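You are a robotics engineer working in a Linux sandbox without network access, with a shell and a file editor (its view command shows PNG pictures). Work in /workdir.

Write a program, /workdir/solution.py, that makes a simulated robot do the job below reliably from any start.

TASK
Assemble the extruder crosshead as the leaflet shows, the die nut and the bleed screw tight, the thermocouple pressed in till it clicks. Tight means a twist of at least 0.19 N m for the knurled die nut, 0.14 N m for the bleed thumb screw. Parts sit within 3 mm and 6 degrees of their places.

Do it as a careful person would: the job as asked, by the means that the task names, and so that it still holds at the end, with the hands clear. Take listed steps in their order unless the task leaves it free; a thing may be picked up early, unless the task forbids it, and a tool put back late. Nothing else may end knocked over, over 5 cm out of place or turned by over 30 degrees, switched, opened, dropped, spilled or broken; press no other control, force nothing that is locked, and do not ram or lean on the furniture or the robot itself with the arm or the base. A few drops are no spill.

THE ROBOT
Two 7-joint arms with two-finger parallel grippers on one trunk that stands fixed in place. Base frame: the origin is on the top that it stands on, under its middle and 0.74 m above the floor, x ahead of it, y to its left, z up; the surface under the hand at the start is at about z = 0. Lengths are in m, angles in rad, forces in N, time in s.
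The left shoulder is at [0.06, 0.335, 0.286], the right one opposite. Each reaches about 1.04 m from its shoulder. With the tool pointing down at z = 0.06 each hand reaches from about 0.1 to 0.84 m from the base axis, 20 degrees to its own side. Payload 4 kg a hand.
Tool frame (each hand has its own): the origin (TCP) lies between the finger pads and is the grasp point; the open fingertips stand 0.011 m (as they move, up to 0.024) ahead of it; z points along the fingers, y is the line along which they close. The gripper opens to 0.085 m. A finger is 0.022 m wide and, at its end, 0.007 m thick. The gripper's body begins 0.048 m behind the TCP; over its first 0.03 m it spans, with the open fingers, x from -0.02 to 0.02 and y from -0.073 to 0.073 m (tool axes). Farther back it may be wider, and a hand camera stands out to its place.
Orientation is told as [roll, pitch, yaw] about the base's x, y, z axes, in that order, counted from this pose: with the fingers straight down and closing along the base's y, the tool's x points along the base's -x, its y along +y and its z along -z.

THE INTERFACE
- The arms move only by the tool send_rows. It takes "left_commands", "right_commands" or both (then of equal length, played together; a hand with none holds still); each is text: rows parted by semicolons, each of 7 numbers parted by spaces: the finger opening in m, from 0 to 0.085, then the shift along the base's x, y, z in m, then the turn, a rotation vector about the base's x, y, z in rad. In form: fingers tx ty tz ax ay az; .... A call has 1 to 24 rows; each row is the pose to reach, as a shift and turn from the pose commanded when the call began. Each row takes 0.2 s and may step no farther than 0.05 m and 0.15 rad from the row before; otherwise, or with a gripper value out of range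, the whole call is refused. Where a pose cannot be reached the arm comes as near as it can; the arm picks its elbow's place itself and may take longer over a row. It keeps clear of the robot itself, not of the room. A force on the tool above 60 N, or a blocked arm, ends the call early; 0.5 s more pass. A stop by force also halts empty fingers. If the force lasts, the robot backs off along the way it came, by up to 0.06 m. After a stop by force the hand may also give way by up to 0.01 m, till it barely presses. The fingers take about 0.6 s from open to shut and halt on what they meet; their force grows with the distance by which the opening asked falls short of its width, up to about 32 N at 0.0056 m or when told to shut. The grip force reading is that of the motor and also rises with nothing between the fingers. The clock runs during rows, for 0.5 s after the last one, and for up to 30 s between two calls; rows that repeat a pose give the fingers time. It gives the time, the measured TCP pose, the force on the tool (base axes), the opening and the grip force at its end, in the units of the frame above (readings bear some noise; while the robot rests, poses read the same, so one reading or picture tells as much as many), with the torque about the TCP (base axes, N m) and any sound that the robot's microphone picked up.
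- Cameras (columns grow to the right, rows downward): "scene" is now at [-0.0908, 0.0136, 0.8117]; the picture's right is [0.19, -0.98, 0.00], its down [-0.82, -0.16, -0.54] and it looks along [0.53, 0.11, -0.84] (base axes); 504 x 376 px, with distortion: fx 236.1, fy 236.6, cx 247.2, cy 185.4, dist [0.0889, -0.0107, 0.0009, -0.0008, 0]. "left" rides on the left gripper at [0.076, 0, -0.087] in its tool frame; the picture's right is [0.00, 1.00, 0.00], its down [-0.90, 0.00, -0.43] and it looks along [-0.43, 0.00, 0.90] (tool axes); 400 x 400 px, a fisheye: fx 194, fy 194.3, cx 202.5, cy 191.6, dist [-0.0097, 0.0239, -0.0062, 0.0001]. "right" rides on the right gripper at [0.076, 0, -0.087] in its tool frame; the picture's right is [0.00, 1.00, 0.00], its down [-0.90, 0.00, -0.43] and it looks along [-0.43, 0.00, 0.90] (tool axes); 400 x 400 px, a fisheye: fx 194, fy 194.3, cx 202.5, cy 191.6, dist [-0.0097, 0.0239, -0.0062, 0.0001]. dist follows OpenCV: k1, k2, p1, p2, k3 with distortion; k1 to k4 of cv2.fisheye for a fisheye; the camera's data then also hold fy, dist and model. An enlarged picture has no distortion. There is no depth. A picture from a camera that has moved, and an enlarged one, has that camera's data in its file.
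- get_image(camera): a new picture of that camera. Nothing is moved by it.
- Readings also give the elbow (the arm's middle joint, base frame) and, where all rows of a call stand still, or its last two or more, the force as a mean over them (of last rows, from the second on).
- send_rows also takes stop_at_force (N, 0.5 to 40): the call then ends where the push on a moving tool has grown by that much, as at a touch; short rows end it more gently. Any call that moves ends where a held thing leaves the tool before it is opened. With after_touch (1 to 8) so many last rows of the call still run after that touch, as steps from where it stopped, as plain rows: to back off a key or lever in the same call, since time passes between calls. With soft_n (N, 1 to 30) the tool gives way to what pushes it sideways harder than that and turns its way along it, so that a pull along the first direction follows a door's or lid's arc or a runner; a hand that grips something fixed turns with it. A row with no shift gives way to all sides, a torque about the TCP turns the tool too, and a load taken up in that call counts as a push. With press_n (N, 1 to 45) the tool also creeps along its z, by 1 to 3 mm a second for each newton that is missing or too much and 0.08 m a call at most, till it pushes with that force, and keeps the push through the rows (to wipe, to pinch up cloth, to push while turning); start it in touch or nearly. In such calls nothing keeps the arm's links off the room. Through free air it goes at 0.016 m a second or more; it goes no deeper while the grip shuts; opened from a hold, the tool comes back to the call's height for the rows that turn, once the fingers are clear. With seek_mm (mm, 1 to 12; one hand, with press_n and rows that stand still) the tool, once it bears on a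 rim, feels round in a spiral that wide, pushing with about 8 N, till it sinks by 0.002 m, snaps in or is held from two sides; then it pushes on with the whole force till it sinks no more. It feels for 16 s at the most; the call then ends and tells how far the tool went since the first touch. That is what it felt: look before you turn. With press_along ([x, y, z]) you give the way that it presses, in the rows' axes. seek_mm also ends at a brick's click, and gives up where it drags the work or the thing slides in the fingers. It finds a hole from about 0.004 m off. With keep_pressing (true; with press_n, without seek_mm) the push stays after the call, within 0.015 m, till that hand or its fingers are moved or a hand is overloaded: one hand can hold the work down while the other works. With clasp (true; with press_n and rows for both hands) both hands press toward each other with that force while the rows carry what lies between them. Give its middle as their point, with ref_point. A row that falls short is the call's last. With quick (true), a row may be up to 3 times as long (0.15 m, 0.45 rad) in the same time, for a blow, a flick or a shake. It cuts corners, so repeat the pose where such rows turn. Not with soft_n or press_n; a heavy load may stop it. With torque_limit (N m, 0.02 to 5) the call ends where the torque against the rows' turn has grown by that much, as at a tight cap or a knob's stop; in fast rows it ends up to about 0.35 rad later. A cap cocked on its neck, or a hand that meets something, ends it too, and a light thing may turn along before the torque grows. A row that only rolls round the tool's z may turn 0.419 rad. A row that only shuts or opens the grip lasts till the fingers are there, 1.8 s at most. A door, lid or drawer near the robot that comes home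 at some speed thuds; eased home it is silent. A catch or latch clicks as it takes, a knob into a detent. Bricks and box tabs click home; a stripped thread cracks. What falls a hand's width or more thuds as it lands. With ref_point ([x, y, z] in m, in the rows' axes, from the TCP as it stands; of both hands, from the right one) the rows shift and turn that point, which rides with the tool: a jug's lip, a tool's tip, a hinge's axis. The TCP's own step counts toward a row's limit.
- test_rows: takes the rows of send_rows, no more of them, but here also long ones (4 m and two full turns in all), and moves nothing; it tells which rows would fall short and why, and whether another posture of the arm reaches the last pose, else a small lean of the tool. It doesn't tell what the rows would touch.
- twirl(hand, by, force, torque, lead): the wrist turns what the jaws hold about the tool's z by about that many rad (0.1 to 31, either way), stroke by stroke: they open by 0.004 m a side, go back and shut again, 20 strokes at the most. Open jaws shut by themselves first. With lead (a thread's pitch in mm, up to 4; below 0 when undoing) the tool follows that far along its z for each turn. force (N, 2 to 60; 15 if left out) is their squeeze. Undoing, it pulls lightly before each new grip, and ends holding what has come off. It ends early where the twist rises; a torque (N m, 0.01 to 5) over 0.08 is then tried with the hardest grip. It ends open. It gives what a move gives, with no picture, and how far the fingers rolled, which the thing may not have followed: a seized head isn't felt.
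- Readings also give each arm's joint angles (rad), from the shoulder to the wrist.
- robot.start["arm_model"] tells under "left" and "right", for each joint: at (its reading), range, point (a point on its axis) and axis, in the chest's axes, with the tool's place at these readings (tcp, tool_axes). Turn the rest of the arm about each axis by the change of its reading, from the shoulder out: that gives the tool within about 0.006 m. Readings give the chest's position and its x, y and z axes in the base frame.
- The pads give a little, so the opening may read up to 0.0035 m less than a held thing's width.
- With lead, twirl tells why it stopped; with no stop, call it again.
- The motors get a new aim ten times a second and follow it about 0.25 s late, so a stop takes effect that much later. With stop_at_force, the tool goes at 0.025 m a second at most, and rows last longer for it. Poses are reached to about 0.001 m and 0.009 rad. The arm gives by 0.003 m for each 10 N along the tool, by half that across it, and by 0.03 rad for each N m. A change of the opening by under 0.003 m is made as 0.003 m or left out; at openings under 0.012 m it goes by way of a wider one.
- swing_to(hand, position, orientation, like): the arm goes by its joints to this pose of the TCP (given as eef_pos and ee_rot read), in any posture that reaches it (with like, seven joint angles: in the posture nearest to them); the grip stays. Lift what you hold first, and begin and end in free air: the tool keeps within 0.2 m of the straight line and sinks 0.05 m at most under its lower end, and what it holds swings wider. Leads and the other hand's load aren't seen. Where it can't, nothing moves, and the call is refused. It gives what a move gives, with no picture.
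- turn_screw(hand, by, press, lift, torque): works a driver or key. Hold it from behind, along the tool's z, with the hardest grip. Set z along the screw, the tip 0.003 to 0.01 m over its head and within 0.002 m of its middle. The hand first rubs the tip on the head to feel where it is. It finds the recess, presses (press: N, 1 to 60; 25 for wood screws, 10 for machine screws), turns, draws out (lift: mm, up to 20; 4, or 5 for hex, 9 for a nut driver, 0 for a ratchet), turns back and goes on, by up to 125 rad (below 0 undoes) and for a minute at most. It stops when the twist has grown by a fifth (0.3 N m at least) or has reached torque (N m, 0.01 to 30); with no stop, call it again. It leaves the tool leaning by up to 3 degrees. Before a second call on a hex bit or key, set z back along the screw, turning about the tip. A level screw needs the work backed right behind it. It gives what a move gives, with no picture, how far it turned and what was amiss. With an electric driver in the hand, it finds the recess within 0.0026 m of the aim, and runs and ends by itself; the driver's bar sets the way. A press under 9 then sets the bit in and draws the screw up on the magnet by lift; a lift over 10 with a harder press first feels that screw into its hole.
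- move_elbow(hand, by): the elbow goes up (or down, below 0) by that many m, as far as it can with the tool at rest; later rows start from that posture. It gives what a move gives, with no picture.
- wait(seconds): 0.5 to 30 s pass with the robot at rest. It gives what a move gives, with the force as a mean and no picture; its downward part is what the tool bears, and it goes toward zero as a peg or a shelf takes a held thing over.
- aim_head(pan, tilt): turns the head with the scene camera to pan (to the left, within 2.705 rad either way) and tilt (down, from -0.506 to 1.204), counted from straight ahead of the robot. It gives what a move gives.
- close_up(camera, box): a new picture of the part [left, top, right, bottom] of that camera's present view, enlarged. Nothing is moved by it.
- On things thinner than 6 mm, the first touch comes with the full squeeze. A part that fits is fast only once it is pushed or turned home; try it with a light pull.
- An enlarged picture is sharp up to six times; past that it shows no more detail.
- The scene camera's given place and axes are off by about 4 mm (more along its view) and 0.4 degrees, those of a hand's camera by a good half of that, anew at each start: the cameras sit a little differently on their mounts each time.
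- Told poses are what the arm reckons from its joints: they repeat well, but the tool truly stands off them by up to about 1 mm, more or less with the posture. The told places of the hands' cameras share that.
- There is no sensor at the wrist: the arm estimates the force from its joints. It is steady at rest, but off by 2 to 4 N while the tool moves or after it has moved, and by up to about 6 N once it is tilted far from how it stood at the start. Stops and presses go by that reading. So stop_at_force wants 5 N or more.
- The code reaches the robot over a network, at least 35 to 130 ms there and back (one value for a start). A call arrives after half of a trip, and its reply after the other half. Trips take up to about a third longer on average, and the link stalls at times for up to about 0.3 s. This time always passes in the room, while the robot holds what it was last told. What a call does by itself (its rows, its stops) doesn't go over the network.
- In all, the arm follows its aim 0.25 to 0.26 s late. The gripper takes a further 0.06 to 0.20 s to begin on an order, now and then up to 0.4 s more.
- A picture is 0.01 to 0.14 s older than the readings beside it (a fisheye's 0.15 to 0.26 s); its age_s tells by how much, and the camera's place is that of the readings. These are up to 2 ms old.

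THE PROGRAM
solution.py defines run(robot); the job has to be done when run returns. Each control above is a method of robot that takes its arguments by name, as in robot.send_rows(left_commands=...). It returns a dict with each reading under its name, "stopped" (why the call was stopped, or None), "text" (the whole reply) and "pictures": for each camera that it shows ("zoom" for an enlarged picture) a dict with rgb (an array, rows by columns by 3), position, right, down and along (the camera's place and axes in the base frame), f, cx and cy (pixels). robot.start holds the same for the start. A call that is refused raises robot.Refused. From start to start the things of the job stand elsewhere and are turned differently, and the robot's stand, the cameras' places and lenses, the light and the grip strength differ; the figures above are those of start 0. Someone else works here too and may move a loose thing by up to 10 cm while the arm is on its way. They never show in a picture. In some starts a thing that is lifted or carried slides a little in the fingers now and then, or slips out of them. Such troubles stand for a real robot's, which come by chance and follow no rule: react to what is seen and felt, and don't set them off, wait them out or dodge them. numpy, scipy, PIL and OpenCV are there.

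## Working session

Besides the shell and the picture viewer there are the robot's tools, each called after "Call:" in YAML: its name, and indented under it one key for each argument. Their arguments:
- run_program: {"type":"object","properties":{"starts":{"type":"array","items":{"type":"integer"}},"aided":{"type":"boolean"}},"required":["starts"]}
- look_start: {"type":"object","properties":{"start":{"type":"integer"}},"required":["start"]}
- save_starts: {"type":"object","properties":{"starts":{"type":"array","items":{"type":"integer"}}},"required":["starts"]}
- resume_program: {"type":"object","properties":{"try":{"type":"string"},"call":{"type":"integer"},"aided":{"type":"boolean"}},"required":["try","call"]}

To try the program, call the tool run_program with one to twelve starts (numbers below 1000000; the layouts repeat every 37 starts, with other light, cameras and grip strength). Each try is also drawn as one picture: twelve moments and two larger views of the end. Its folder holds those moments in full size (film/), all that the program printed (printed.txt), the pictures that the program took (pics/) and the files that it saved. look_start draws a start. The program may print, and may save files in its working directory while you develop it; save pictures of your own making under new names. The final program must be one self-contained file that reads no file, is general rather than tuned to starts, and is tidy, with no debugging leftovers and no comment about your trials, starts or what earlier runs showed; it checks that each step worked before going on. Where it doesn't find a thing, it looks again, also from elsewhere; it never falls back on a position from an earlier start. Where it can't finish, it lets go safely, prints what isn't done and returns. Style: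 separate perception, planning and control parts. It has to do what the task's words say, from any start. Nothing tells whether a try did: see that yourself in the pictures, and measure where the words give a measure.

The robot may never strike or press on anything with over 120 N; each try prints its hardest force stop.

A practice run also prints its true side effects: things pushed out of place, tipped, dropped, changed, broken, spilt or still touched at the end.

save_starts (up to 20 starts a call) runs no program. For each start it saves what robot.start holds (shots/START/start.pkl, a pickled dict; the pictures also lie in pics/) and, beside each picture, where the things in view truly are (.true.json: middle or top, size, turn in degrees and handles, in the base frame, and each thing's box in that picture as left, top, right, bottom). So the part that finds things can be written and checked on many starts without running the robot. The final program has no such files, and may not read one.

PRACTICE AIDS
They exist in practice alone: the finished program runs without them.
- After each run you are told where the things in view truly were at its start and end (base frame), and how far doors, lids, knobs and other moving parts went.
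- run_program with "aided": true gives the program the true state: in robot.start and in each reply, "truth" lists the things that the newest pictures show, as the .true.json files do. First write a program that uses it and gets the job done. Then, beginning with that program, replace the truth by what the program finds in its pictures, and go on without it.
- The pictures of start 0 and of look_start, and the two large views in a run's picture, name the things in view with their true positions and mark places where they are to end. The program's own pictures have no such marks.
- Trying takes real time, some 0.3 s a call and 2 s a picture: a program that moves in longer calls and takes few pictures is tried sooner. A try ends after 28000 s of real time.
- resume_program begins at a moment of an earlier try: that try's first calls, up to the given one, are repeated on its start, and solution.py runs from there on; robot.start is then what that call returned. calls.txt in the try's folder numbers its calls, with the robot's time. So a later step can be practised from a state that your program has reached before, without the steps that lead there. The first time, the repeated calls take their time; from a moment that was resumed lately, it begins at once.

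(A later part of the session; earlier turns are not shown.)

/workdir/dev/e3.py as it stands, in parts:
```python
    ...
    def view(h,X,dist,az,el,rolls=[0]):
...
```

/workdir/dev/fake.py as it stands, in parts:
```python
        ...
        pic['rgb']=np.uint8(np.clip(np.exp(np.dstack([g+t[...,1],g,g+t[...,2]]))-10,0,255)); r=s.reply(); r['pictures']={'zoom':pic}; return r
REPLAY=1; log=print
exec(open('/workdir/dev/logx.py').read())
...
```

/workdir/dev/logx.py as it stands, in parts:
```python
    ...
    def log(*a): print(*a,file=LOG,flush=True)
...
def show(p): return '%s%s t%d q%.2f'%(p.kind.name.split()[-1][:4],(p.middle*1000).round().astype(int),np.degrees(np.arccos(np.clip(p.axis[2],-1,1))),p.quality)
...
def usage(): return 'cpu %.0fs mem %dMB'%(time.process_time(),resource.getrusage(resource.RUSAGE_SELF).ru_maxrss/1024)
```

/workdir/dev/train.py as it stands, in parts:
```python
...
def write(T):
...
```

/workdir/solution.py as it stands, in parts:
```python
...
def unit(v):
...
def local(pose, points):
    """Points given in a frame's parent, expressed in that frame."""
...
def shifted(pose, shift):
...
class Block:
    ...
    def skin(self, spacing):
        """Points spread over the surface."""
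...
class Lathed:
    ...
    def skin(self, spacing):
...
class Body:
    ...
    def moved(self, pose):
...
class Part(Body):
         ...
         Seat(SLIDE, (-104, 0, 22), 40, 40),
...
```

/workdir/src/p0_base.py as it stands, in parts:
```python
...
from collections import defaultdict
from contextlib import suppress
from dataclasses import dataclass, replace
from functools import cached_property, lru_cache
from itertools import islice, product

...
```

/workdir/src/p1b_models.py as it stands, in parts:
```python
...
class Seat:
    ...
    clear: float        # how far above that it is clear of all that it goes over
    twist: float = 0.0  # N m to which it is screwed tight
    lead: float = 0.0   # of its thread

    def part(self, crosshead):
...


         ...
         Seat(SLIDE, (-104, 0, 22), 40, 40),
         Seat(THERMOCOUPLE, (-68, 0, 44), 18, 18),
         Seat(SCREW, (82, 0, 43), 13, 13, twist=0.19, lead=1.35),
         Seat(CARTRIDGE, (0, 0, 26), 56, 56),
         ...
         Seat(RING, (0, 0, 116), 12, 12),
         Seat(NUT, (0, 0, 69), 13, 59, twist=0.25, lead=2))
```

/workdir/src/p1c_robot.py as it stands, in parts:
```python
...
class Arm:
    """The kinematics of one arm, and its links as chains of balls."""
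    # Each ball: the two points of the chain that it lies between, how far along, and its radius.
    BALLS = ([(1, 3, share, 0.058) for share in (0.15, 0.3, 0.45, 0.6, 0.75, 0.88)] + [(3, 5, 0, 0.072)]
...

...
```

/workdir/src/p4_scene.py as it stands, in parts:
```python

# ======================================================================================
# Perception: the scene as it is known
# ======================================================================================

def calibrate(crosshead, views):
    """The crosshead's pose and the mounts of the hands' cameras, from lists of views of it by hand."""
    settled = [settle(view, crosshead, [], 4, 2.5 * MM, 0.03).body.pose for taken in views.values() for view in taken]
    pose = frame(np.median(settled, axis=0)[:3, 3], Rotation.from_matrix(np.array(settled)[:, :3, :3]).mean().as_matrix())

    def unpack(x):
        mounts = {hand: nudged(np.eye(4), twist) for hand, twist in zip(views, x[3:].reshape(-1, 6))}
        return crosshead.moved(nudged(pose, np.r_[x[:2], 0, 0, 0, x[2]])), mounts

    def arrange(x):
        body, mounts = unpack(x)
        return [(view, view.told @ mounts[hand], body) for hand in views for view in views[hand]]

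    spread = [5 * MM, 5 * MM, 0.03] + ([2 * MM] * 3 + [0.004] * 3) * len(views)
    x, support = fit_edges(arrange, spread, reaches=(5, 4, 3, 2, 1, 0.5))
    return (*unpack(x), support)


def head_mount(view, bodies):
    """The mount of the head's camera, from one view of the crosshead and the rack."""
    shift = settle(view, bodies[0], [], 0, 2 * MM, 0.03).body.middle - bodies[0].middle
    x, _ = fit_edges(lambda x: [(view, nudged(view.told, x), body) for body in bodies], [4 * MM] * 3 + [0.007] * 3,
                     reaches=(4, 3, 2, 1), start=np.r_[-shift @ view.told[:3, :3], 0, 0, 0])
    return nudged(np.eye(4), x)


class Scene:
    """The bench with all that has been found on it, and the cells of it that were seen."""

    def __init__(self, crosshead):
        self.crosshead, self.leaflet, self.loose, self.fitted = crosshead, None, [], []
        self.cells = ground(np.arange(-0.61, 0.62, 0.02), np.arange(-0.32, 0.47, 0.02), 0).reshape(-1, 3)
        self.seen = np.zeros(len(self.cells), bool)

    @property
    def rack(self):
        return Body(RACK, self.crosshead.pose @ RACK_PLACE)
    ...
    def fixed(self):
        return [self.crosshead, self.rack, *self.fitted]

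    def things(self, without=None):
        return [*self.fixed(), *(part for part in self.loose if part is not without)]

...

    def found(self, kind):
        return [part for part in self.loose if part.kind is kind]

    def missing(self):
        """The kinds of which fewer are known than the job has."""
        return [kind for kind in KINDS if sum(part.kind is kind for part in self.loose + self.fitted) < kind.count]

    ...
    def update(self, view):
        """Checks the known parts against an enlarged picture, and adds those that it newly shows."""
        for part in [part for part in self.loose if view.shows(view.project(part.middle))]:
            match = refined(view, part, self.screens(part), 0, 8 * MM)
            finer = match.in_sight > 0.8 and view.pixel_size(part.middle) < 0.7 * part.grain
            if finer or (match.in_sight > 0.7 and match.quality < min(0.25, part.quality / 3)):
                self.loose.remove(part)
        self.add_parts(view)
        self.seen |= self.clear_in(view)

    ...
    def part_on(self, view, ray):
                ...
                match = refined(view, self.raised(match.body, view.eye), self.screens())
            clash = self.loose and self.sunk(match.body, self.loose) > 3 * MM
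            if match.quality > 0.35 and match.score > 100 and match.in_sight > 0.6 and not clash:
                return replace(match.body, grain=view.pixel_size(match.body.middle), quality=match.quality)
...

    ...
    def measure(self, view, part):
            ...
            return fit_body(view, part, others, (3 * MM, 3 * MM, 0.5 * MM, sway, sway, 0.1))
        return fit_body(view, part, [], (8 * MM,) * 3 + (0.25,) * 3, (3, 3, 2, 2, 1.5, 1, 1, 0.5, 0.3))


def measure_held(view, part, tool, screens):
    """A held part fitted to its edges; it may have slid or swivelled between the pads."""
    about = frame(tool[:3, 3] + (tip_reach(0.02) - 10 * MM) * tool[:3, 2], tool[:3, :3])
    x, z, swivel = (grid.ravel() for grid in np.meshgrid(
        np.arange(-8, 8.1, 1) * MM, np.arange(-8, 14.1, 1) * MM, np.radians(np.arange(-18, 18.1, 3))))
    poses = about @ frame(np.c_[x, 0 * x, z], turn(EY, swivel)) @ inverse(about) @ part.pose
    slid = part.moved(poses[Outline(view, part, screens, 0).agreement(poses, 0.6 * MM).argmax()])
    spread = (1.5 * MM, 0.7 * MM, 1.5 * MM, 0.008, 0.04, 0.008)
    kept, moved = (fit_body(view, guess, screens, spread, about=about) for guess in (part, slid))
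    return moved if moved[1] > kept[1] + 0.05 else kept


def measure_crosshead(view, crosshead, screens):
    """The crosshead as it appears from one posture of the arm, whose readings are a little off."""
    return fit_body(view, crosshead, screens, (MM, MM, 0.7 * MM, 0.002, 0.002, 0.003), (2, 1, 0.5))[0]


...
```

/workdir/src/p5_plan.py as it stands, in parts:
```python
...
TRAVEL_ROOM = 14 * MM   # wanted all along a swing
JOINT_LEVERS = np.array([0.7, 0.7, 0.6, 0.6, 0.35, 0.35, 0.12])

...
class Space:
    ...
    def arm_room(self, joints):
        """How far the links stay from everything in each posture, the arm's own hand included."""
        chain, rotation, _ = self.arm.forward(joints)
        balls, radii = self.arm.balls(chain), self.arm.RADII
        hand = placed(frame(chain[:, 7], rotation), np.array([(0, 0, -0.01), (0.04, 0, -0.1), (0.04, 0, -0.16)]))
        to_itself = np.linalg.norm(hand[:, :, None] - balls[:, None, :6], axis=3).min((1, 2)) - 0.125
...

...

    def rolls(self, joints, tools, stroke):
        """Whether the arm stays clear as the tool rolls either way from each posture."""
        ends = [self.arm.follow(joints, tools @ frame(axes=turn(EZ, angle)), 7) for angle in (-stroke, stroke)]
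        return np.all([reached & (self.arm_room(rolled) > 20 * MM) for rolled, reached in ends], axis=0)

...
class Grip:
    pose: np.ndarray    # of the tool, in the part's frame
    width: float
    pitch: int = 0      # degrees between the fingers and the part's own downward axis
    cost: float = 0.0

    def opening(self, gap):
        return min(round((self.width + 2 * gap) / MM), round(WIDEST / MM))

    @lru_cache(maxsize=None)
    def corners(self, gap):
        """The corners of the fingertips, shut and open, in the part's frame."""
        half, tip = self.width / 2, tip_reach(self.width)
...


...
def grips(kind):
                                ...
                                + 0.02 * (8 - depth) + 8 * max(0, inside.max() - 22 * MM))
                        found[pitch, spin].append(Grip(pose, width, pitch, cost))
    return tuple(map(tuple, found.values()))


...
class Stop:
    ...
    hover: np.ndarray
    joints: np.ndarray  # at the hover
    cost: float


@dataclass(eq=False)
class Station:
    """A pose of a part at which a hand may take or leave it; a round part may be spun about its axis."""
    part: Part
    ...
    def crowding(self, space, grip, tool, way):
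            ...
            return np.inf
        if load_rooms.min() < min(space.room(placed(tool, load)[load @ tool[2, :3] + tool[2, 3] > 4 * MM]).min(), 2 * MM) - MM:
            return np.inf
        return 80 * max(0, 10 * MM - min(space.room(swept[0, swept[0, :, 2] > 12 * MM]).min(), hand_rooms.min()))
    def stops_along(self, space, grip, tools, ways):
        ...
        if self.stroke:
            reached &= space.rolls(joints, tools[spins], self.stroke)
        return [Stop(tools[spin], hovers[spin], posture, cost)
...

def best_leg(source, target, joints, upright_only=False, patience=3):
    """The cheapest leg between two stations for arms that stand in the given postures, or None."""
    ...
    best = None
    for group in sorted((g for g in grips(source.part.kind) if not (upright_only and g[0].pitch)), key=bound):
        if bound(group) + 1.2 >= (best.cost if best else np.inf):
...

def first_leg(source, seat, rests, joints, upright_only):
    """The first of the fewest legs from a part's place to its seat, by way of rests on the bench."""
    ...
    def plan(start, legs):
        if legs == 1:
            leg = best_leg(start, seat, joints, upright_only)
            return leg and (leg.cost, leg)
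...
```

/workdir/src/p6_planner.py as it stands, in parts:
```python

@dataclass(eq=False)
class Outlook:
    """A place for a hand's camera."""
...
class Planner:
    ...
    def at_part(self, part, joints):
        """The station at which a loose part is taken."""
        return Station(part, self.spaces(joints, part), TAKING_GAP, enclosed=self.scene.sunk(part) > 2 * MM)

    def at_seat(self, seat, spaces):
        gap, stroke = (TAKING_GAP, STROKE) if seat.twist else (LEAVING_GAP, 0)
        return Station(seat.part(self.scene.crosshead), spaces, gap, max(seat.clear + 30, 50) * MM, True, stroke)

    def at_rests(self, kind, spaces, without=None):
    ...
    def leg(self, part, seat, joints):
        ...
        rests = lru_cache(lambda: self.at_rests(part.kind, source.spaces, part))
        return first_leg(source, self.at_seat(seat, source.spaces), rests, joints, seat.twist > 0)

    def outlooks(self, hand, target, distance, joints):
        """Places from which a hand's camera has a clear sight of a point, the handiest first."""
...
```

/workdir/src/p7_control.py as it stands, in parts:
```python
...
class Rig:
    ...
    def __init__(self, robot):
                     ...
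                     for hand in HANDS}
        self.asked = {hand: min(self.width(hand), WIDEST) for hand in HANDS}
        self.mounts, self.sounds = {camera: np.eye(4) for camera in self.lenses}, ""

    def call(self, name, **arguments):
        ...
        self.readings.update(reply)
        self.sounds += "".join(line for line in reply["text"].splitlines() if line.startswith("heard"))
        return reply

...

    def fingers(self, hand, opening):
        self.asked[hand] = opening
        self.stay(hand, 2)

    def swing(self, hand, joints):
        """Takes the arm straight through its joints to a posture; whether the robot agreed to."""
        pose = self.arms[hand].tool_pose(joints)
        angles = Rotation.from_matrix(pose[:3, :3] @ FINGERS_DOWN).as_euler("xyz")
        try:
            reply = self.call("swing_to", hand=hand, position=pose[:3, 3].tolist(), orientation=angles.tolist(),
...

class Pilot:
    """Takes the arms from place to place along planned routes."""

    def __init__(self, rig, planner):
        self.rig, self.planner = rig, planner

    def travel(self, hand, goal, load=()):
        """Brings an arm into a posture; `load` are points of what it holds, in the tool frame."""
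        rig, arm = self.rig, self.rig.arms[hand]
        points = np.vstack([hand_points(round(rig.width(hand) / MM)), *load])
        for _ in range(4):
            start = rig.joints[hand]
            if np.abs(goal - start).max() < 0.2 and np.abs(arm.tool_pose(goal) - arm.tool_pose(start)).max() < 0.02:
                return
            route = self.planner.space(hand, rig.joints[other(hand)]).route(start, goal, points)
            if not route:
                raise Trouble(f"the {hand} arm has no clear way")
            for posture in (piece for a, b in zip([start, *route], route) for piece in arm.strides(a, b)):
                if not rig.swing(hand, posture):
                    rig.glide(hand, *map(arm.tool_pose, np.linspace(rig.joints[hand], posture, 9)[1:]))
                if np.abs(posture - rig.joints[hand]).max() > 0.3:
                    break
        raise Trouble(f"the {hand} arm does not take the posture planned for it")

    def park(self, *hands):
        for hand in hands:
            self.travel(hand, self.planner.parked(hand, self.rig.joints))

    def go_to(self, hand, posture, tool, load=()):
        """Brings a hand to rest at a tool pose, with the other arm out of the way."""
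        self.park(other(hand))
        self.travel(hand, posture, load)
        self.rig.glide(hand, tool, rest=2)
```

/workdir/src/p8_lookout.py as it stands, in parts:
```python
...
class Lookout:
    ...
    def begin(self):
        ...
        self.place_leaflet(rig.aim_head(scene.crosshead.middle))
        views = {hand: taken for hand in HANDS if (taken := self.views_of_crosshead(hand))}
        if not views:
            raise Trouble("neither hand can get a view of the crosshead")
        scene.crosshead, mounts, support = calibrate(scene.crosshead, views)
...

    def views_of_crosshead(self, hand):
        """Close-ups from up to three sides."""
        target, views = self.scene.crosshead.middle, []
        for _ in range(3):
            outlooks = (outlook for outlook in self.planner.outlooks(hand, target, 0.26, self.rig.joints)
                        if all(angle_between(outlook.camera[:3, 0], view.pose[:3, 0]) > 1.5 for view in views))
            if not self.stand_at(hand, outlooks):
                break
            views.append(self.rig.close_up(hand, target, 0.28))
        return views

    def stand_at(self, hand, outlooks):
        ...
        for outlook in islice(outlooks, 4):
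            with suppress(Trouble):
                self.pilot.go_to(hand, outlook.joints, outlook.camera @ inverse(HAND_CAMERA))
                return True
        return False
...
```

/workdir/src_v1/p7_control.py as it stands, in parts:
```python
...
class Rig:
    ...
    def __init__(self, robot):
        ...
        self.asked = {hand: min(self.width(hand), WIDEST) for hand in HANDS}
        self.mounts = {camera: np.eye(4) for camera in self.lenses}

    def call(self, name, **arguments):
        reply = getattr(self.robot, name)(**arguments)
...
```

```bash
cd /workdir; cp -r src src_v2; python3 - <<'E'
import re
def sub(f,a,b,n=1):
    s=open(f).read(); assert s.count(a)>=1,(f,a); open(f,'w').write(s.replace(a,b) if n==0 else s.replace(a,b,n))
f='src/p1b_models.py'
sub(f,'''    twist: float = 0.0  # N m to which it is screwed tight
    lead: float = 0.0   # of its thread
''','''    thread: float = 0   # how far above that it rests on its thread
    lead: float = 0     # of that thread
    twist: float = 0    # N m to which it is screwed tight
    push: float = 0     # N with which it is pressed till it clicks
''')
sub(f,'Seat(THERMOCOUPLE, (-68, 0, 44), 18, 18)','Seat(THERMOCOUPLE, (-68, 0, 44), 18, 18, push=20)')
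sub(f,'13, 13, twist=0.19, lead=1.35)','13, 13, thread=8, lead=1.35, twist=0.19)')
sub(f,'13, 59, twist=0.25, lead=2)','13, 59, thread=8, lead=2, twist=0.25)')
f='src/p4_scene.py'
sub(f,'''        return [*self.fixed(), *(part for part in self.loose if part is not without)]''','''        return [body for body in (*self.fixed(), *self.loose) if body is not without]''')
sub(f,'''        for part in [part for part in self.loose if view.shows(view.project(part.middle))]:
            match = refined(view, part, self.screens(part), 0, 8 * MM)
            finer = match.in_sight > 0.8 and view.pixel_size(part.middle) < 0.7 * part.grain
            if finer or (match.in_sight > 0.7 and match.quality < min(0.25, part.quality / 3)):
                self.loose.remove(part)
        self.add_parts(view)
''','''        renamed = []
        for part in [part for part in self.loose if view.shows(view.project(part.middle))]:
            match = refined(view, part, self.screens(part), 0, 8 * MM)
            if match.in_sight > 0.7 and match.quality < min(0.25, part.quality / 3):
                self.loose.remove(part)
            elif match.in_sight > 0.8 and view.pixel_size(part.middle) < 0.7 * part.grain:
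                self.loose.remove(part)
                renamed.append(match.body)
        self.add_parts(view)
        self.loose += [part for part in renamed if not self.clashes(part)]
''')
sub(f,'''            clash = self.loose and self.sunk(match.body, self.loose) > 3 * MM
            if match.quality > 0.35 and match.score > 100 and match.in_sight > 0.6 and not clash:''','''            if match.quality > 0.35 and match.score > 100 and match.in_sight > 0.6 and not self.clashes(match.body):''')
sub(f,'''    def found(self, kind):''','''    def clashes(self, part):
        return bool(self.loose) and self.sunk(part, self.loose) > 3 * MM

    def found(self, kind):''')
f='src/p5_plan.py'
sub(f,'''JOINT_LEVERS =''','''TALLEST = 70 * MM       # swings stay above any loose part, be it known or not
JOINT_LEVERS =''')
sub(f,'''        chain, rotation, _ = self.arm.forward(joints)
        return np.minimum(self.arm_room(joints), self.room(placed(frame(chain[:, 7], rotation), points)).min(1))''','''        chain, rotation, _ = self.arm.forward(joints)
        points = placed(frame(chain[:, 7], rotation), points)
        return np.minimum(self.arm_room(joints), np.minimum(self.room(points), points[..., 2] - TALLEST).min(1))''')
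sub(f,'''    pose: np.ndarray    # of the tool, in the part's frame
    width: float
    pitch: int = 0      # degrees between the fingers and the part's own downward axis
    cost: float = 0.0
''','''    pose: np.ndarray    # of the tool, in the part's frame
    width: float
    cost: float = 0.0

    def tool_at(self, part, near):
        """The tool's pose with this grip on a part, spun about the part's axis to be near another pose."""
        spin = part.pose[:3, :3].T @ near[:3, :3] @ self.pose[:3, :3].T
        angle = np.arctan2(spin[1, 0] - spin[0, 1], spin[0, 0] + spin[1, 1])
        angle = angle if part.kind.round else np.pi * np.round(angle / np.pi)
        return part.pose @ frame(axes=turn(EZ, angle)) @ self.pose
''')
sub(f,'Grip(pose, width, pitch, cost)','Grip(pose, width, cost)')
sub(f,'''def best_leg(source, target, joints, upright_only=False, patience=3):''','''def best_leg(source, target, joints, patience=3):''')
sub(f,'''sorted((g for g in grips(source.part.kind) if not (upright_only and g[0].pitch)), key=bound)''','''sorted(grips(source.part.kind), key=bound)''')
sub(f,'def first_leg(source, seat, rests, joints, upright_only):','def first_leg(source, seat, rests, joints):')
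sub(f,'best_leg(start, seat, joints, upright_only)','best_leg(start, seat, joints)')
sub(f,'''        if load_rooms.min() < min(space.room(placed(tool, load)[load @ tool[2, :3] + tool[2, 3] > 4 * MM]).min(), 2 * MM) - MM:
''','''        resting = placed(tool, load)
        if load_rooms.min() < min(space.room(resting[resting[:, 2] > 4 * MM]).min(), 2 * MM) - MM:
''')
f='src/p6_planner.py'
sub(f,'''        return Station(part, self.spaces(joints, part), TAKING_GAP, enclosed=self.scene.sunk(part) > 2 * MM)

    def at_seat(self, seat, spaces):
        gap, stroke = (TAKING_GAP, STROKE) if seat.twist else (LEAVING_GAP, 0)
        return Station(seat.part(self.scene.crosshead), spaces, gap, max(seat.clear + 30, 50) * MM, True, stroke)
''','''        in_hole = part.axis[2] > 0.9 and self.scene.sunk(part) > 2 * MM
        return Station(part, self.spaces(joints, part), TAKING_GAP, enclosed=in_hole)

    def at_seat(self, seat, spaces):
        part = seat.part(self.scene.crosshead)
        return Station(part, spaces, LEAVING_GAP, max(seat.clear * MM + 0.03, 0.1 - part.pose[2, 3]), enclosed=True)
''')
sub(f,'''rests, joints, seat.twist > 0)
''','''rests, joints)

    def clearing(self, part, joints):
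        """A neighbour of a part that cannot be gripped, and a leg that takes it to a free place; or None."""
        for near in sorted(self.scene.loose, key=lambda near: level_distance(near.middle, part.middle)):
            if near is not part and level_distance(near.middle, part.middle) < 0.1:
                source = self.at_part(near, joints)
                legs = (best_leg(source, rest, joints) for rest in self.at_rests(near.kind, source.spaces))
                leg = next(filter(None, legs), None)
                if leg:
                    return near, leg
        return None

    def from_above(self, seat, part, grips_, stroke, joints):
        """The best hand, grip and stop for working on a fitted part, with the tool along its axis."""
        station = Station(seat.part(self.scene.crosshead), self.spaces(joints, part), TAKING_GAP, 0.07, True, stroke)
        for grip in grips_:
            stops = [(hand, grip, stop) for hand in HANDS for stop in station.handiest(hand, grip, joints[hand])[:1]]
            if stops:
                return min(stops, key=lambda way: way[2].cost + effort(joints[way[0]], way[2].joints))
        raise Trouble(f"neither hand can get over the {part.kind.name}")
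''')
E
python3 - <<'E'
import sys; sys.path.insert(0,'/workdir/dev')
from dv import *
for k in (SCREW,NUT,THERMOCOUPLE):
    for g in grips(k):
        if g[0].pose[2,2]<-.999: print(k.name,[(round((x.pose[2,3]-tip_reach(x.width))*1000),round(x.cost,2)) for x in sorted(g,key=lambda x:x.cost)[:8]])
E
```

```text
bleed screw [(9, np.float64(0.3)), (10, np.float64(0.3)), (11, np.float64(0.3)), (12, np.float64(0.3)), (13, np.float64(0.3)), (14, np.float64(0.3)), (15, np.float64(0.3)), (16, np.float64(0.3))]
die nut [(41, np.float64(0.0)), (42, np.float64(0.0)), (43, np.float64(0.0)), (44, np.float64(0.0)), (45, np.float64(0.0)), (46, np.float64(0.0)), (47, np.float64(0.0)), (40, np.float64(0.01))]
thermocouple [(34, np.float64(0.0)), (35, np.float64(0.0)), (36, np.float64(0.0)), (37, np.float64(0.1)), (16, np.float64(0.11)), (15, np.float64(0.12)), (14, np.float64(0.13)), (13, np.float64(0.14))]
```

```bash
cd /workdir; python3 - <<'E'
def sub(f,a,b,n=1):
    s=open(f).read(); assert s.count(a)>=1,(f,a); open(f,'w').write(s.replace(a,b) if n==0 else s.replace(a,b,n))
f='src/p6_planner.py'
s=open(f).read(); a=s.index('    def from_above('); b=s.index('    def outlooks(')
s=s[:a]+'''    def from_above(self, part, grip, stroke, joints):
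        """The best hand and stop for a grip on a part at its seat, with room to roll the tool by a stroke."""
        station = Station(part, self.spaces(joints, part), TAKING_GAP, 0.06, True, stroke)
        ways = [(hand, stop) for hand in HANDS for stop in station.stops(hand, grip)]
        if not ways:
            raise Trouble(f"neither hand can get over the {part.kind.name}")
        return min(ways, key=lambda way: way[1].cost + effort(joints[way[0]], way[1].joints))

'''+s[b:]; open(f,'w').write(s)
f='src/p5_plan.py'
sub(f,'''@dataclass(eq=False)
class Stop:''','''def turning_grip(kind):
    """The grip from above on a part's head."""
    width, low, _ = np.array(kind.widths[-1]) * MM
    return Grip(frame((max(low + MM, kind.height - 18 * MM) + tip_reach(width)) * EZ, FINGERS_DOWN), width)


def pushing_grip(kind):
    """Shut fingers, just over a part's top."""
    return Grip(frame((kind.height + 4 * MM + tip_reach(0)) * EZ, FINGERS_DOWN), 0)


@dataclass(eq=False)
class Stop:''')
f='src/p7_control.py'
sub(f,'''        self.mounts, self.sounds = {camera: np.eye(4) for camera in self.lenses}, ""
''','''        self.mounts = {camera: np.eye(4) for camera in self.lenses}
''')
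sub(f,'''        self.sounds += "".join(line for line in reply["text"].splitlines() if line.startswith("heard"))
''','''        self.clicks += any(line.startswith("heard") and ("snap" in line or "click" in line)
                           for line in reply["text"].splitlines())
''')
sub(f,'''        self.mounts = {camera: np.eye(4) for camera in self.lenses}
''','''        self.mounts = {camera: np.eye(4) for camera in self.lenses}
        self.clicks = 0     # how many have been heard
''')
sub(f,'''    def fingers(self, hand, opening):
        self.asked[hand] = opening
        self.stay(hand, 2)
''','''    def fingers(self, hand, opening):
        self.asked[hand] = opening
        self.stay(hand, 2)

    def twirl(self, hand, **arguments):
        reply = self.call("twirl", hand=hand, **arguments)
        self.asked[hand] = self.width(hand)
        return reply
''')
f='src/p8_lookout.py'
sub(f,'''        views = {hand: taken for hand in HANDS if (taken := self.views_of_crosshead(hand))}
''','''        views = {hand: taken for hand in HANDS
                 if (taken := list(self.views_round(hand, scene.crosshead.middle, 0.26, 0.28)))}
''')
sub(f,'''    def views_of_crosshead(self, hand):
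        """Close-ups from up to three sides."""
        target, views = self.scene.crosshead.middle, []
        for _ in range(3):
            outlooks = (outlook for outlook in self.planner.outlooks(hand, target, 0.26, self.rig.joints)
                        if all(angle_between(outlook.camera[:3, 0], view.pose[:3, 0]) > 1.5 for view in views))
            if not self.stand_at(hand, outlooks):
                break
            views.append(self.rig.close_up(hand, target, 0.28))
        return views
''','''    def views_round(self, hand, target, distance, span):
        """Close-ups of a place from up to three sides."""
        views = []
        for _ in range(3):
            outlooks = (outlook for outlook in self.planner.outlooks(hand, target, distance, self.rig.joints)
                        if all(angle_between(outlook.camera[:3, 0], view.pose[:3, 0]) > 1.5 for view in views))
            if not self.stand_at(hand, outlooks):
                return
            views.append(self.rig.close_up(hand, target, span))
            yield views[-1]
''')
sub(f,'''            with suppress(Trouble):
                self.pilot.go_to(hand, outlook.joints, outlook.camera @ inverse(HAND_CAMERA))
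''','''            with suppress(Trouble):
                self.pilot.go_to(hand, outlook.joints, outlook.camera @ inverse(HAND_CAMERA), WIDEST)
''')
f='src/p7_control.py'
sub(f,'''    def go_to(self, hand, posture, tool, load=()):
        """Brings a hand to rest at a tool pose, with the other arm out of the way."""
        self.park(other(hand))
''','''    def go_to(self, hand, posture, tool, opening=0.0, load=()):
        """Brings a hand to rest at a tool pose, with the other arm out of the way."""
        self.park(other(hand))
        if opening != self.rig.asked[hand]:
            self.rig.fingers(hand, opening)
''')
sub(f,'''        self.asked = {hand: min(self.width(hand), WIDEST) for hand in HANDS}''','''        self.asked = {hand: WIDEST for hand in HANDS}''')
sub(f,'''        self.asked[hand] = self.width(hand)
''','''        self.asked[hand] = min(self.width(hand), WIDEST)
''')
sub('src/p0_base.py','from contextlib import suppress','from contextlib import contextmanager, suppress')
sub('src/p0_base.py','from itertools import islice, product','from itertools import chain, islice, product')
for f in ('src/p1c_robot.py','src/p5_plan.py'):
    import re
    s=open(f).read(); s=re.sub(r'\bchain\b(?=[,\[\)= ])(?! that)','places',s); s=s.replace('two points of the places','two points of the chain'); open(f,'w').write(s)
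E
grep -n "chain\|places" src/p1c_robot.py src/p5_plan.py | cut -c1-170
```

```text
src/p1c_robot.py:46:    """The kinematics of one arm, and its links as chains of balls."""
src/p1c_robot.py:47:    # Each ball: the two points of the chain that it lies between, how far along, and its radius.
src/p1c_robot.py:68:        """For each posture: the joints' places followed by the TCP's, the tool's axes, the joints' axes."""
src/p1c_robot.py:71:        places, axes = np.tile(self.points, (len(joints), 1, 1)), np.empty((len(joints), 7, 3))
src/p1c_robot.py:75:            places[:, j + 1] = places[:, j] + rotation @ (self.points[j + 1] - self.points[j])
src/p1c_robot.py:76:        return places, rotation @ self.tool, axes
src/p1c_robot.py:79:        places, rotation, _ = self.forward(joints)
src/p1c_robot.py:80:        return frame(places[0, 7], rotation[0])
src/p1c_robot.py:82:    def balls(self, places):
src/p1c_robot.py:83:        return np.stack([places[:, a] + share * (places[:, b] - places[:, a]) for a, b, share, _ in self.BALLS], 1)
src/p1c_robot.py:87:        places, rotation, _ = self.forward(joints)
src/p1c_robot.py:88:        ends = (self.shoulder, places[0, 3], places[0, 5], places[0, 5] + 0.12 * rotation[0, :, 2])
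src/p1c_robot.py:92:                Body(hand_shape(round(opening / MM)), frame(places[0, 7], rotation[0]))]
src/p1c_robot.py:98:            places, rotation, axes = self.forward(joints)
src/p1c_robot.py:99:            error = np.c_[poses[..., :3, 3] - places[:, 7],
src/p1c_robot.py:101:            slopes = np.concatenate([np.cross(axes, places[:, 7:] - places[:, :7]), axes], 2)
src/p5_plan.py:35:        places, rotation, _ = self.arm.forward(joints)
src/p5_plan.py:36:        balls, radii = self.arm.balls(places), self.arm.RADII
src/p5_plan.py:37:        hand = placed(frame(places[:, 7], rotation), np.array([(0, 0, -0.01), (0.04, 0, -0.1), (0.04, 0, -0.16)]))
src/p5_plan.py:44:        places, rotation, _ = self.arm.forward(joints)
src/p5_plan.py:45:        points = placed(frame(places[:, 7], rotation), points)
src/p5_plan.py:49:        """Whether the straight way between two postures is clear; its ends may be in tighter places."""
src/p5_plan.py:283:            places = picks and target.stops(hand, grip)
src/p5_plan.py:284:            if places:
src/p5_plan.py:285:                here, there = (np.array([stop.joints for stop in stops]) for stops in (picks, places))
src/p5_plan.py:286:                onward = (effort(here[:, None], there) + [stop.cost for stop in places]).min(1)
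```

```bash
cd /workdir; python3 - <<'E'
def sub(f,a,b,n=1):
    s=open(f).read(); assert s.count(a)>=1,(f,a); open(f,'w').write(s.replace(a,b) if n==0 else s.replace(a,b,n))
f='src/p7_control.py'
s=open(f).read(); a=s.index('class Pilot:')
s=s[:a]+'''class Pilot:
    """Takes the arms from place to place along planned routes."""

    def __init__(self, rig, planner):
        self.rig, self.planner = rig, planner

    def travel(self, hand, goal, load=()):
        """Brings an arm into a posture; `load` are points of what it holds, in the tool frame."""
        rig, arm = self.rig, self.rig.arms[hand]
        points = np.vstack([hand_points(round(rig.width(hand) / MM)), *load])
        lowest = placed(rig.tool(hand), points)[:, 2].min()
        if lowest < TALLEST:
            rig.glide(hand, shifted(rig.tool(hand), (TALLEST + 0.03 - lowest) * EZ))
        for _ in range(4):
            start = rig.joints[hand]
            if np.abs(goal - start).max() < 0.2 and np.abs(arm.tool_pose(goal) - arm.tool_pose(start)).max() < 0.02:
                return
            route = self.planner.space(hand, rig.joints[other(hand)]).route(start, goal, points)
            if not route:
                raise Trouble(f"the {hand} arm has no clear way")
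            for posture in (piece for a, b in zip([start, *route], route) for piece in arm.strides(a, b)):
                if not rig.swing(hand, posture):
                    rig.glide(hand, *map(arm.tool_pose, np.linspace(rig.joints[hand], posture, 9)[1:]))
                if np.abs(posture - rig.joints[hand]).max() > 0.3:
                    break
        raise Trouble(f"the {hand} arm does not take the posture planned for it")

    def park(self, *hands):
        for hand in hands:
            self.travel(hand, self.planner.parked(hand, self.rig.joints))

    def go_to(self, hand, posture, tool, opening, load=()):
        """Brings a hand to rest at a tool pose and opening, with the other arm out of the way."""
        self.park(other(hand))
        self.travel(hand, posture, load)
        self.rig.asked[hand] = opening
        self.rig.glide(hand, tool, rest=3)

    @contextmanager
    def down_at(self, hand, stop):
        """However the work at a stop ends, the hand goes back up as high as its hover."""
        try:
            yield
        finally:
            self.rise(hand, stop)

    def rise(self, hand, stop):
        for _ in range(3):
            tool = self.rig.tool(hand)
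            height = (stop.hover - tool)[:3, 3] @ stop.way
            steps = (shifted(tool, share * height * stop.way) for share in (0.05, 0.15, 1))
            if not self.rig.move(hand, *steps, rest=2)["stopped"]:
                return
        raise Trouble(f"the {hand} hand does not come up freely")


# ======================================================================================
# Control: handling the parts
# ======================================================================================

@dataclass(eq=False)
class Hold:
    """A part in a hand."""
    hand: str
    kind: Kind
    grip: Grip

    def part(self, tool):
        return Part(self.kind.shape, tool @ inverse(self.grip.pose), self.kind, quality=1.0)


class Handler:
    """Takes parts up, sets them down, and fits and fastens them, by sight and by touch."""

    def __init__(self, rig, pilot, planner, scene):
        self.rig, self.pilot, self.planner, self.scene, self.hold = rig, pilot, planner, scene, None

    def take(self, part, leg):
        rig, scene, hand, grip, name = self.rig, self.scene, leg.hand, leg.grip, part.kind.name
        opening = grip.opening(TAKING_GAP) * MM
        self.pilot.go_to(hand, leg.pick.joints, leg.pick.hover, opening)
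        part = scene.sighted(rig.close_up(hand, part.middle, 0.3), part)
        picks = self.planner.at_part(part, rig.joints).handiest(hand, grip, rig.joints[hand], 4)
        if not picks:
            raise Trouble(f"the {name} lies otherwise than it seemed from afar")
        pick = picks[0]
        self.pilot.go_to(hand, pick.joints, pick.hover, opening)
        with self.pilot.down_at(hand, pick):
            rig.glide(hand, shifted(pick.tool, 0.045 * pick.way), rest=2)
            found, support = scene.measure(rig.close_up(hand, part.middle, 0.03 + 2 * part.shape.radius), part)
            if support < 0.3 or np.linalg.norm(found.middle - part.middle) > 5 * MM:
                scene.exchange(part, replace(part, grain=np.inf))
                raise Trouble(f"the {name} is not where it was a moment ago")
            tool = grip.tool_at(found, pick.tool)
            rig.move(hand, shifted(tool, 0.035 * pick.way), tool, stop_at_force=10)
            if np.linalg.norm((tool - rig.tool(hand))[:3, 3]) > 2.5 * MM:
                raise Trouble(f"the fingers met something on their way to the {name}")
            rig.fingers(hand, 0)
            width = rig.width(hand)
            if abs(width - grip.width) > 2.5 * MM:
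                rig.fingers(hand, opening)
                raise Trouble(f"the fingers shut to {width / MM:.1f} mm on the {name}")
            scene.loose.remove(part)
            self.hold = Hold(hand, part.kind, grip)

    def holding(self):
        """Whether the part that was taken is still between the fingers."""
        if self.hold and self.rig.width(self.hold.hand) < 2 * MM:
            self.hold = None
        return bool(self.hold)

    def regard(self):
        """Measures how the held part sits in the fingers; gives the view and the part."""
        rig, hold = self.rig, self.hold
        if not self.holding():
            raise Trouble("the part has slipped out of the fingers")
        tool = rig.tool(hold.hand)
        part = hold.part(tool)
        view = rig.close_up(hold.hand, (part.middle + part.pose[:3, 3]) / 2, 0.1 + 1.5 * part.shape.radius)
        part, support = measure_held(view, part, tool, self.scene.fixed())
        if support < 0.25:
            raise Trouble(f"the {hold.kind.name} does not sit in the fingers as it was taken")
        hold.grip = Grip(inverse(part.pose) @ tool, hold.grip.width)
        return view, part

    def carry_to(self, station):
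        """Brings the held part to the hover of a station, and gives the stop there."""
        hand, kind, grip = self.hold.hand, self.hold.kind, self.hold.grip
        stops = replace(station, leeway=3 * MM).handiest(hand, grip, self.rig.joints[hand])
        if not stops:
            raise Trouble(f"the {kind.name} cannot be put down as it sits in the fingers")
        self.pilot.go_to(hand, stops[0].joints, stops[0].hover, 0, local(grip.pose, kind.shape.skin(6 * MM)))
        return stops[0]

    def release(self):
        self.rig.fingers(self.hold.hand, self.hold.grip.opening(LEAVING_GAP) * MM)
        self.hold = None

    def set_down(self, station):
        """Leaves the held part at a rest on the bench."""
        rig, hold = self.rig, self.hold
        stop = self.carry_to(station)
        with suppress(Trouble):
            self.regard()
        if self.holding():
            with self.pilot.down_at(hold.hand, stop):
                tool = hold.grip.tool_at(station.part, stop.tool)
                rig.glide(hold.hand, shifted(tool, 0.04 * stop.way))
                rig.move(hold.hand, shifted(tool, 5 * MM * stop.way), shifted(tool, -5 * MM * EZ), stop_at_force=6)
                self.scene.loose.append(hold.part(tool))
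                self.release()

    def put_aside(self):
        """Sets down whatever is still held, on any free place."""
        if self.holding():
            rests = self.planner.at_rests(self.hold.kind, self.planner.spaces(self.rig.joints))
            for rest in sorted(rests, key=lambda rest: rest.leaning(self.hold.grip).min()):
                with suppress(Trouble):
                    self.set_down(rest)
                if not self.holding():
                    return
            self.let_go()

    def let_go(self):
        """Lowers the held part onto whatever is under it."""
        hand, tool = self.hold.hand, self.rig.tool(self.hold.hand)
        self.rig.move(hand, shifted(tool, -tool[2, 3] * EZ), stop_at_force=6)
        self.release()
        self.rig.glide(hand, tool)

    def insert(self, seat, station):
        """Leaves the held part in its seat; whether it was felt to go all the way."""
        hand = self.hold.hand
        stop = self.carry_to(station)
        for _ in range(3):
            with self.pilot.down_at(hand, stop):
                height = self.lower(seat)
                if height < (seat.thread + seat.mouth) / 2 * MM:
                    self.release()
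                    return height < (seat.thread + 2) * MM
        raise Trouble(f"the {seat.kind.name} does not go in")

    def aim(self, seat):
        """The tool's pose that has the held part at home, as both look from here."""
        view, part = self.regard()
        crosshead = measure_crosshead(view, self.scene.crosshead, [part, *self.scene.fitted.values()])
        return self.hold.grip.tool_at(seat.part(crosshead), self.rig.tool(self.hold.hand))

    def lower(self, seat):
        """Lowers the held part till it bears, feeling for the hole if that is on a rim; gives its height."""
        rig, hand = self.rig, self.hold.hand
        rig.move(hand, shifted(self.aim(seat), (seat.clear + 7) * MM * EZ), rest=2, stop_at_force=8)
        home = self.aim(seat)
        rig.move(hand, *(shifted(home, up * MM * EZ) for up in (seat.clear + 5, -6)), stop_at_force=8)
        if (rig.tool(hand) - home)[2, 3] > (seat.thread + 2) * MM and self.holding():
            rig.stay(hand, 3, press_n=10, seek_mm=4, press_along=[0, 0, -1])
        if not self.holding():
            raise Trouble(f"the {seat.kind.name} has slipped out of the fingers")
        return (rig.tool(hand) - home)[2, 3]

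    def seated(self, hand, seat):
        """The part at a seat, and its height over home, as a hand's camera shows them."""
        view = self.rig.close_up(hand, seat.part(self.scene.crosshead).middle + 0.01 * EZ, 0.15)
        part, height = self.scene.seated(view, seat)
        if not part:
            raise Trouble(f"the {seat.kind.name} is not to be seen at its seat")
        return part, height

    def click_in(self, seat):
        """Pushes on a part with shut fingers; whether it clicked."""
        rig, grip, before = self.rig, pushing_grip(seat.kind), self.rig.clicks
        hand, stop = self.planner.from_above(self.scene.fitted[seat], grip, 0, rig.joints)
        self.pilot.go_to(hand, stop.joints, stop.hover, 0)
        tool = grip.tool_at(upright(self.seated(hand, seat)[0]), stop.tool)
        with self.pilot.down_at(hand, stop):
            rig.glide(hand, shifted(tool, 8 * MM * EZ))
            rig.move(hand, shifted(tool, -10 * MM * EZ), stop_at_force=8)
            for force in (seat.push, 1.4 * seat.push, 1.8 * seat.push):
                if rig.clicks == before:
                    rig.stay(hand, 8, press_n=force)
        return rig.clicks > before

    def screw_in(self, seat):
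        """Turns a part down its thread for as long as the arm's posture allows; whether it is tight."""
        rig, grip, tight = self.rig, turning_grip(seat.kind), False
        hand, stop = self.planner.from_above(self.scene.fitted[seat], grip, STROKE, rig.joints)
        space = self.planner.space(hand, rig.joints[other(hand)], self.scene.fitted[seat])
        self.pilot.go_to(hand, stop.joints, stop.hover, grip.opening(TAKING_GAP) * MM)
        with self.pilot.down_at(hand, stop):
            rig.glide(hand, shifted(stop.tool, 0.03 * EZ), rest=2)
            part, height = self.seated(hand, seat)
            for _ in range(8):
                tool = grip.tool_at(upright(part), stop.tool)
                rig.move(hand, tool, stop_at_force=10)
                if not space.rolls(rig.joints[hand], tool, STROKE, 8 * MM)[0]:
                    return False
                reply = rig.twirl(hand, by=4 * np.pi, force=15, torque=seat.twist, lead=seat.lead)
                rig.glide(hand, shifted(tool, 0.015 * EZ), rest=2)
                part, height = self.seated(hand, seat)
                if reply["stopped"] and height > 2.5 * MM and tight:
                    rig.move(hand, tool, stop_at_force=10)
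                    rig.twirl(hand, by=-2 * np.pi * (seat.thread + 1 - height / MM) / seat.lead, lead=-seat.lead)
                    rig.fingers(hand, grip.opening(TAKING_GAP) * MM)
                    raise Trouble(f"the {seat.kind.name} binds {height / MM:.1f} mm above its seat")
                if tight and reply["fingers rolled"] < 0.3:
                    return True
                tight = "twist" in (reply["stopped"] or "")
        return False
'''
open(f,'w').write(s)
f='src/p5_plan.py'
sub(f,'''    joints: np.ndarray  # at the hover
    cost: float
''','''    joints: np.ndarray  # at the hover
    cost: float

    @property
    def way(self):
        return unit((self.hover - self.tool)[:3, 3])
''')
sub(f,'def rolls(self, joints, tools, stroke):','def rolls(self, joints, tools, stroke, room):')
sub(f,'(self.arm_room(rolled) > 20 * MM)','(self.arm_room(rolled) > room)')
sub(f,'space.rolls(joints, tools[spins], self.stroke)','space.rolls(joints, tools[spins], self.stroke, 20 * MM)')
sub(f,'''def turning_grip(kind):''','''def upright(part):
    """A round part stood straight on the middle of its underside."""
    return part.moved(frame(part.pose[:3, 3]))


def turning_grip(kind):''')
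f='src/p4_scene.py'
sub(f,'crosshead, None, [], []','crosshead, None, [], {}')
sub(f,'self.rack, *self.fitted]','self.rack, *self.fitted.values()]')
sub(f,'''        return [kind for kind in KINDS if sum(part.kind is kind for part in self.loose + self.fitted) < kind.count]''','''        known = [thing.kind for thing in (*self.loose, *self.fitted)]
        return [kind for kind in KINDS if known.count(kind) < kind.count]''')
sub(f,'''        return fit_body(view, part, [], (8 * MM,) * 3 + (0.25,) * 3, (3, 3, 2, 2, 1.5, 1, 1, 0.5, 0.3))
''','''        return fit_body(view, part, [], (8 * MM,) * 3 + (0.25,) * 3, (3, 3, 2, 2, 1.5, 1, 1, 0.5, 0.3))

    def sighted(self, view, part):
        """A loose part as it is found again, and measured, in a hand's view of its surroundings."""
        self.update(view)
        found = min(self.found(part.kind), key=lambda found: level_distance(found.middle, part.middle), default=None)
        if not found or level_distance(found.middle, part.middle) > 0.04:
            raise Trouble(f"the {part.kind.name} is no longer where it was")
        measured, support = self.measure(view, found)
        return self.exchange(found, measured if support > 0.3 else found)

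    def seated(self, view, seat):
        """The part that a close view shows at a seat, if any, and its height over home."""
        others = [part for place, part in self.fitted.items() if place is not seat]
        crosshead = measure_crosshead(view, self.crosshead, [seat.part(self.crosshead), *others])
        home = seat.part(crosshead)
        part, support = measure_seated(view, home, [crosshead, *others], (seat.clear + 3) * MM)
        return (part, (part.pose - home.pose)[2, 3]) if support > 0.3 else (None, np.inf)
''')
open('src/p9_job.py','w').write('''

# ======================================================================================
# The job: the leaflet's steps
# ======================================================================================

ATTEMPTS = 12


class Job:
    """Does the steps in their order, each until it is seen, heard or felt to be done."""

    def __init__(self, rig):
        self.rig, self.scene = rig, find_bench(rig)
        self.planner = Planner(rig.arms, self.scene)
        self.pilot = Pilot(rig, self.planner)
        self.lookout = Lookout(rig, self.pilot, self.planner, self.scene)
        self.handler = Handler(rig, self.pilot, self.planner, self.scene)

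    def complete(self, seat):
        for _ in range(ATTEMPTS):
            try:
                if seat not in self.scene.fitted:
                    self.advance(seat)
                if seat in self.scene.fitted and self.fasten(seat):
                    return
            except Trouble as trouble:
                print(f"{seat.kind.name}: {trouble}")
                self.recover(seat)
        raise Trouble(f"the {seat.kind.name} could not be fitted")

    def advance(self, seat):
        """Takes a part one leg of the way to its seat."""
        part, leg = self.next_leg(seat)
        self.handler.take(part, leg)
        self.handler.regard()
        if leg.target.enclosed:
            self.confirm(seat, leg.hand, self.handler.insert(seat, leg.target))
        else:
            self.handler.set_down(leg.target)

    def next_leg(self, seat):
        """A part to take next and its leg: toward the seat, or else out of the way of the one that is due."""
        parts = self.lookout.find(seat.kind)
        if not parts:
            raise Trouble("it is nowhere to be seen")
        parts.sort(key=lambda part: level_distance(part.middle, self.scene.crosshead.middle))
        for part in parts:
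            if leg := self.planner.leg(part, seat, self.rig.joints):
                return part, leg
        if parts[0].grain > 0.001:
            self.lookout.look_at(parts[0].middle)
        elif clearing := self.planner.clearing(parts[0], self.rig.joints):
            return clearing
        raise Trouble("no way was found to grip it where it lies")

    def confirm(self, seat, hand, felt):
        """Counts a part as fitted if it is seen at its seat; else it is loose again, or lost."""
        target = seat.part(self.scene.crosshead).middle + 0.01 * EZ
        for view in chain([self.rig.close_up(hand, target, 0.15)], self.lookout.views_round(hand, target, 0.2, 0.15)):
            part, height = self.scene.seated(view, seat)
            if height < (seat.thread + 2) * MM:
                self.scene.fitted[seat] = part
                return
        if part:
            self.scene.loose.append(part)
        raise Trouble("it does not sit in its place")

    def fasten(self, seat):
        """Does what a fitted part still needs; whether it is fast."""
        if seat.twist:
            return self.handler.screw_in(seat)
        return not seat.push or self.rig.clicks or self.handler.click_in(seat)

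    def recover(self, seat):
        self.handler.put_aside()
        if seat.kind in self.scene.missing():
            self.lookout.survey()

    def leave(self):
        self.handler.put_aside()
        self.pilot.park(*HANDS)


def run(robot):
    job, steps = Job(Rig(robot)), list(SEATS)
    try:
        job.lookout.begin()
        job.lookout.survey()
        while steps:
            job.complete(steps[0])
            steps.pop(0)
    except Trouble as trouble:
        print(f"Stopped: {trouble}. Not done: {', '.join(seat.kind.name for seat in steps)}.")
    job.leave()
''')
E
cat >> dev/logx.py <<'E'
def pd(a,b): d=inverse(a)@b; return '%s/%s'%((d[:3,3]*1000).round(1),np.degrees(Rotation.from_matrix(d[:3,:3]).as_rotvec()).round(1))
def wrap(owner,name,post=None,pre=None):
    f=globals()[name] if owner is None else getattr(owner,name)
    def g(*a,**k):
        if pre: log(pre(*a,**k))
        t=time.process_time(); r=f(*a,**k)
        if post: log('   ',name,'%.1fs'%(time.process_time()-t),post(r,*a,**k))
        return r
    if owner is None: globals()[name]=g
    else: setattr(owner,name,g)
def gs(g): return 'pitch %.0f w%.0f lvl %.0f'%(np.degrees(np.arccos(np.clip(-g.pose[2,2],-1,1))),g.width*1000,(g.pose[2,3]+tip_reach(g.width)*g.pose[2,2])*1000)
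def ls(l): return l and '%s %s lean %.0f cost %.1f to %s'%(l.hand,gs(l.grip),np.degrees(np.arccos(min(1,-l.pick.tool[2,2]))),l.cost,'seat' if l.target.enclosed else show(l.target.part))
wrap(None,'measure_held',lambda r,v,p,tool,s:'%s sup %.2f'%(pd(tool,r[0].pose@inverse(p.pose)@tool),r[1]))
wrap(None,'measure_crosshead',lambda r,v,c,s:pd(c.pose,r.pose))
wrap(None,'measure_seated',lambda r,v,p,s,h:'%s %s sup %.2f'%(p.kind.name,pd(p.pose,r[0].pose),r[1]))
wrap(Scene,'measure',lambda r,s,v,p:'%s %s sup %.2f'%(show(r[0]),pd(p.pose,r[0].pose),r[1]))
wrap(Planner,'leg',lambda r,s,p,seat,j:'%s %s'%(show(p),ls(r)))
wrap(Handler,'lower',lambda r,s,seat:'%s %.1f'%(seat.kind.name,r*1000))
wrap(Job,'complete',pre=lambda s,seat:'===== %s #%d %s'%(seat.kind.name,NC[0],usage()))
_print=print
def print(*a): log('PRINT',*a); _print('#%d'%NC[0],*a)
_run=run
def run(robot):
    try: _run(robot)
    except Exception: log(traceback.format_exc()); _print(traceback.format_exc()[-400:])
    _print(usage())
E
sed -i 's/^REPLAY=1; log=print/REPLAY=1; log=print/' dev/fake.py; dev/build.sh logx.py; grep -n "pitch" src/*.py | head; python3 -m pyflakes solution.py 2>/dev/null | head
```

```text
2228 solution.py
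src/p5_plan.py:133:    """The ways in which the pads can hold a part across its axis, grouped by pitch."""
src/p5_plan.py:138:        for pitch in range(-165, 181, 15):
src/p5_plan.py:139:            axes = turn(EZ, spin) @ turn(EY, np.radians(pitch)) @ FINGERS_DOWN
src/p5_plan.py:140:            for depth in (8,) if pitch % 180 == 0 else (-2, 1, 4, 8):
src/p5_plan.py:141:                for level in np.arange(-6 * MM, kind.height + 8 * MM, (1 if pitch % 180 == 0 else 3) * MM):
src/p5_plan.py:153:                        found[pitch, spin].append(Grip(pose, width, cost))
```

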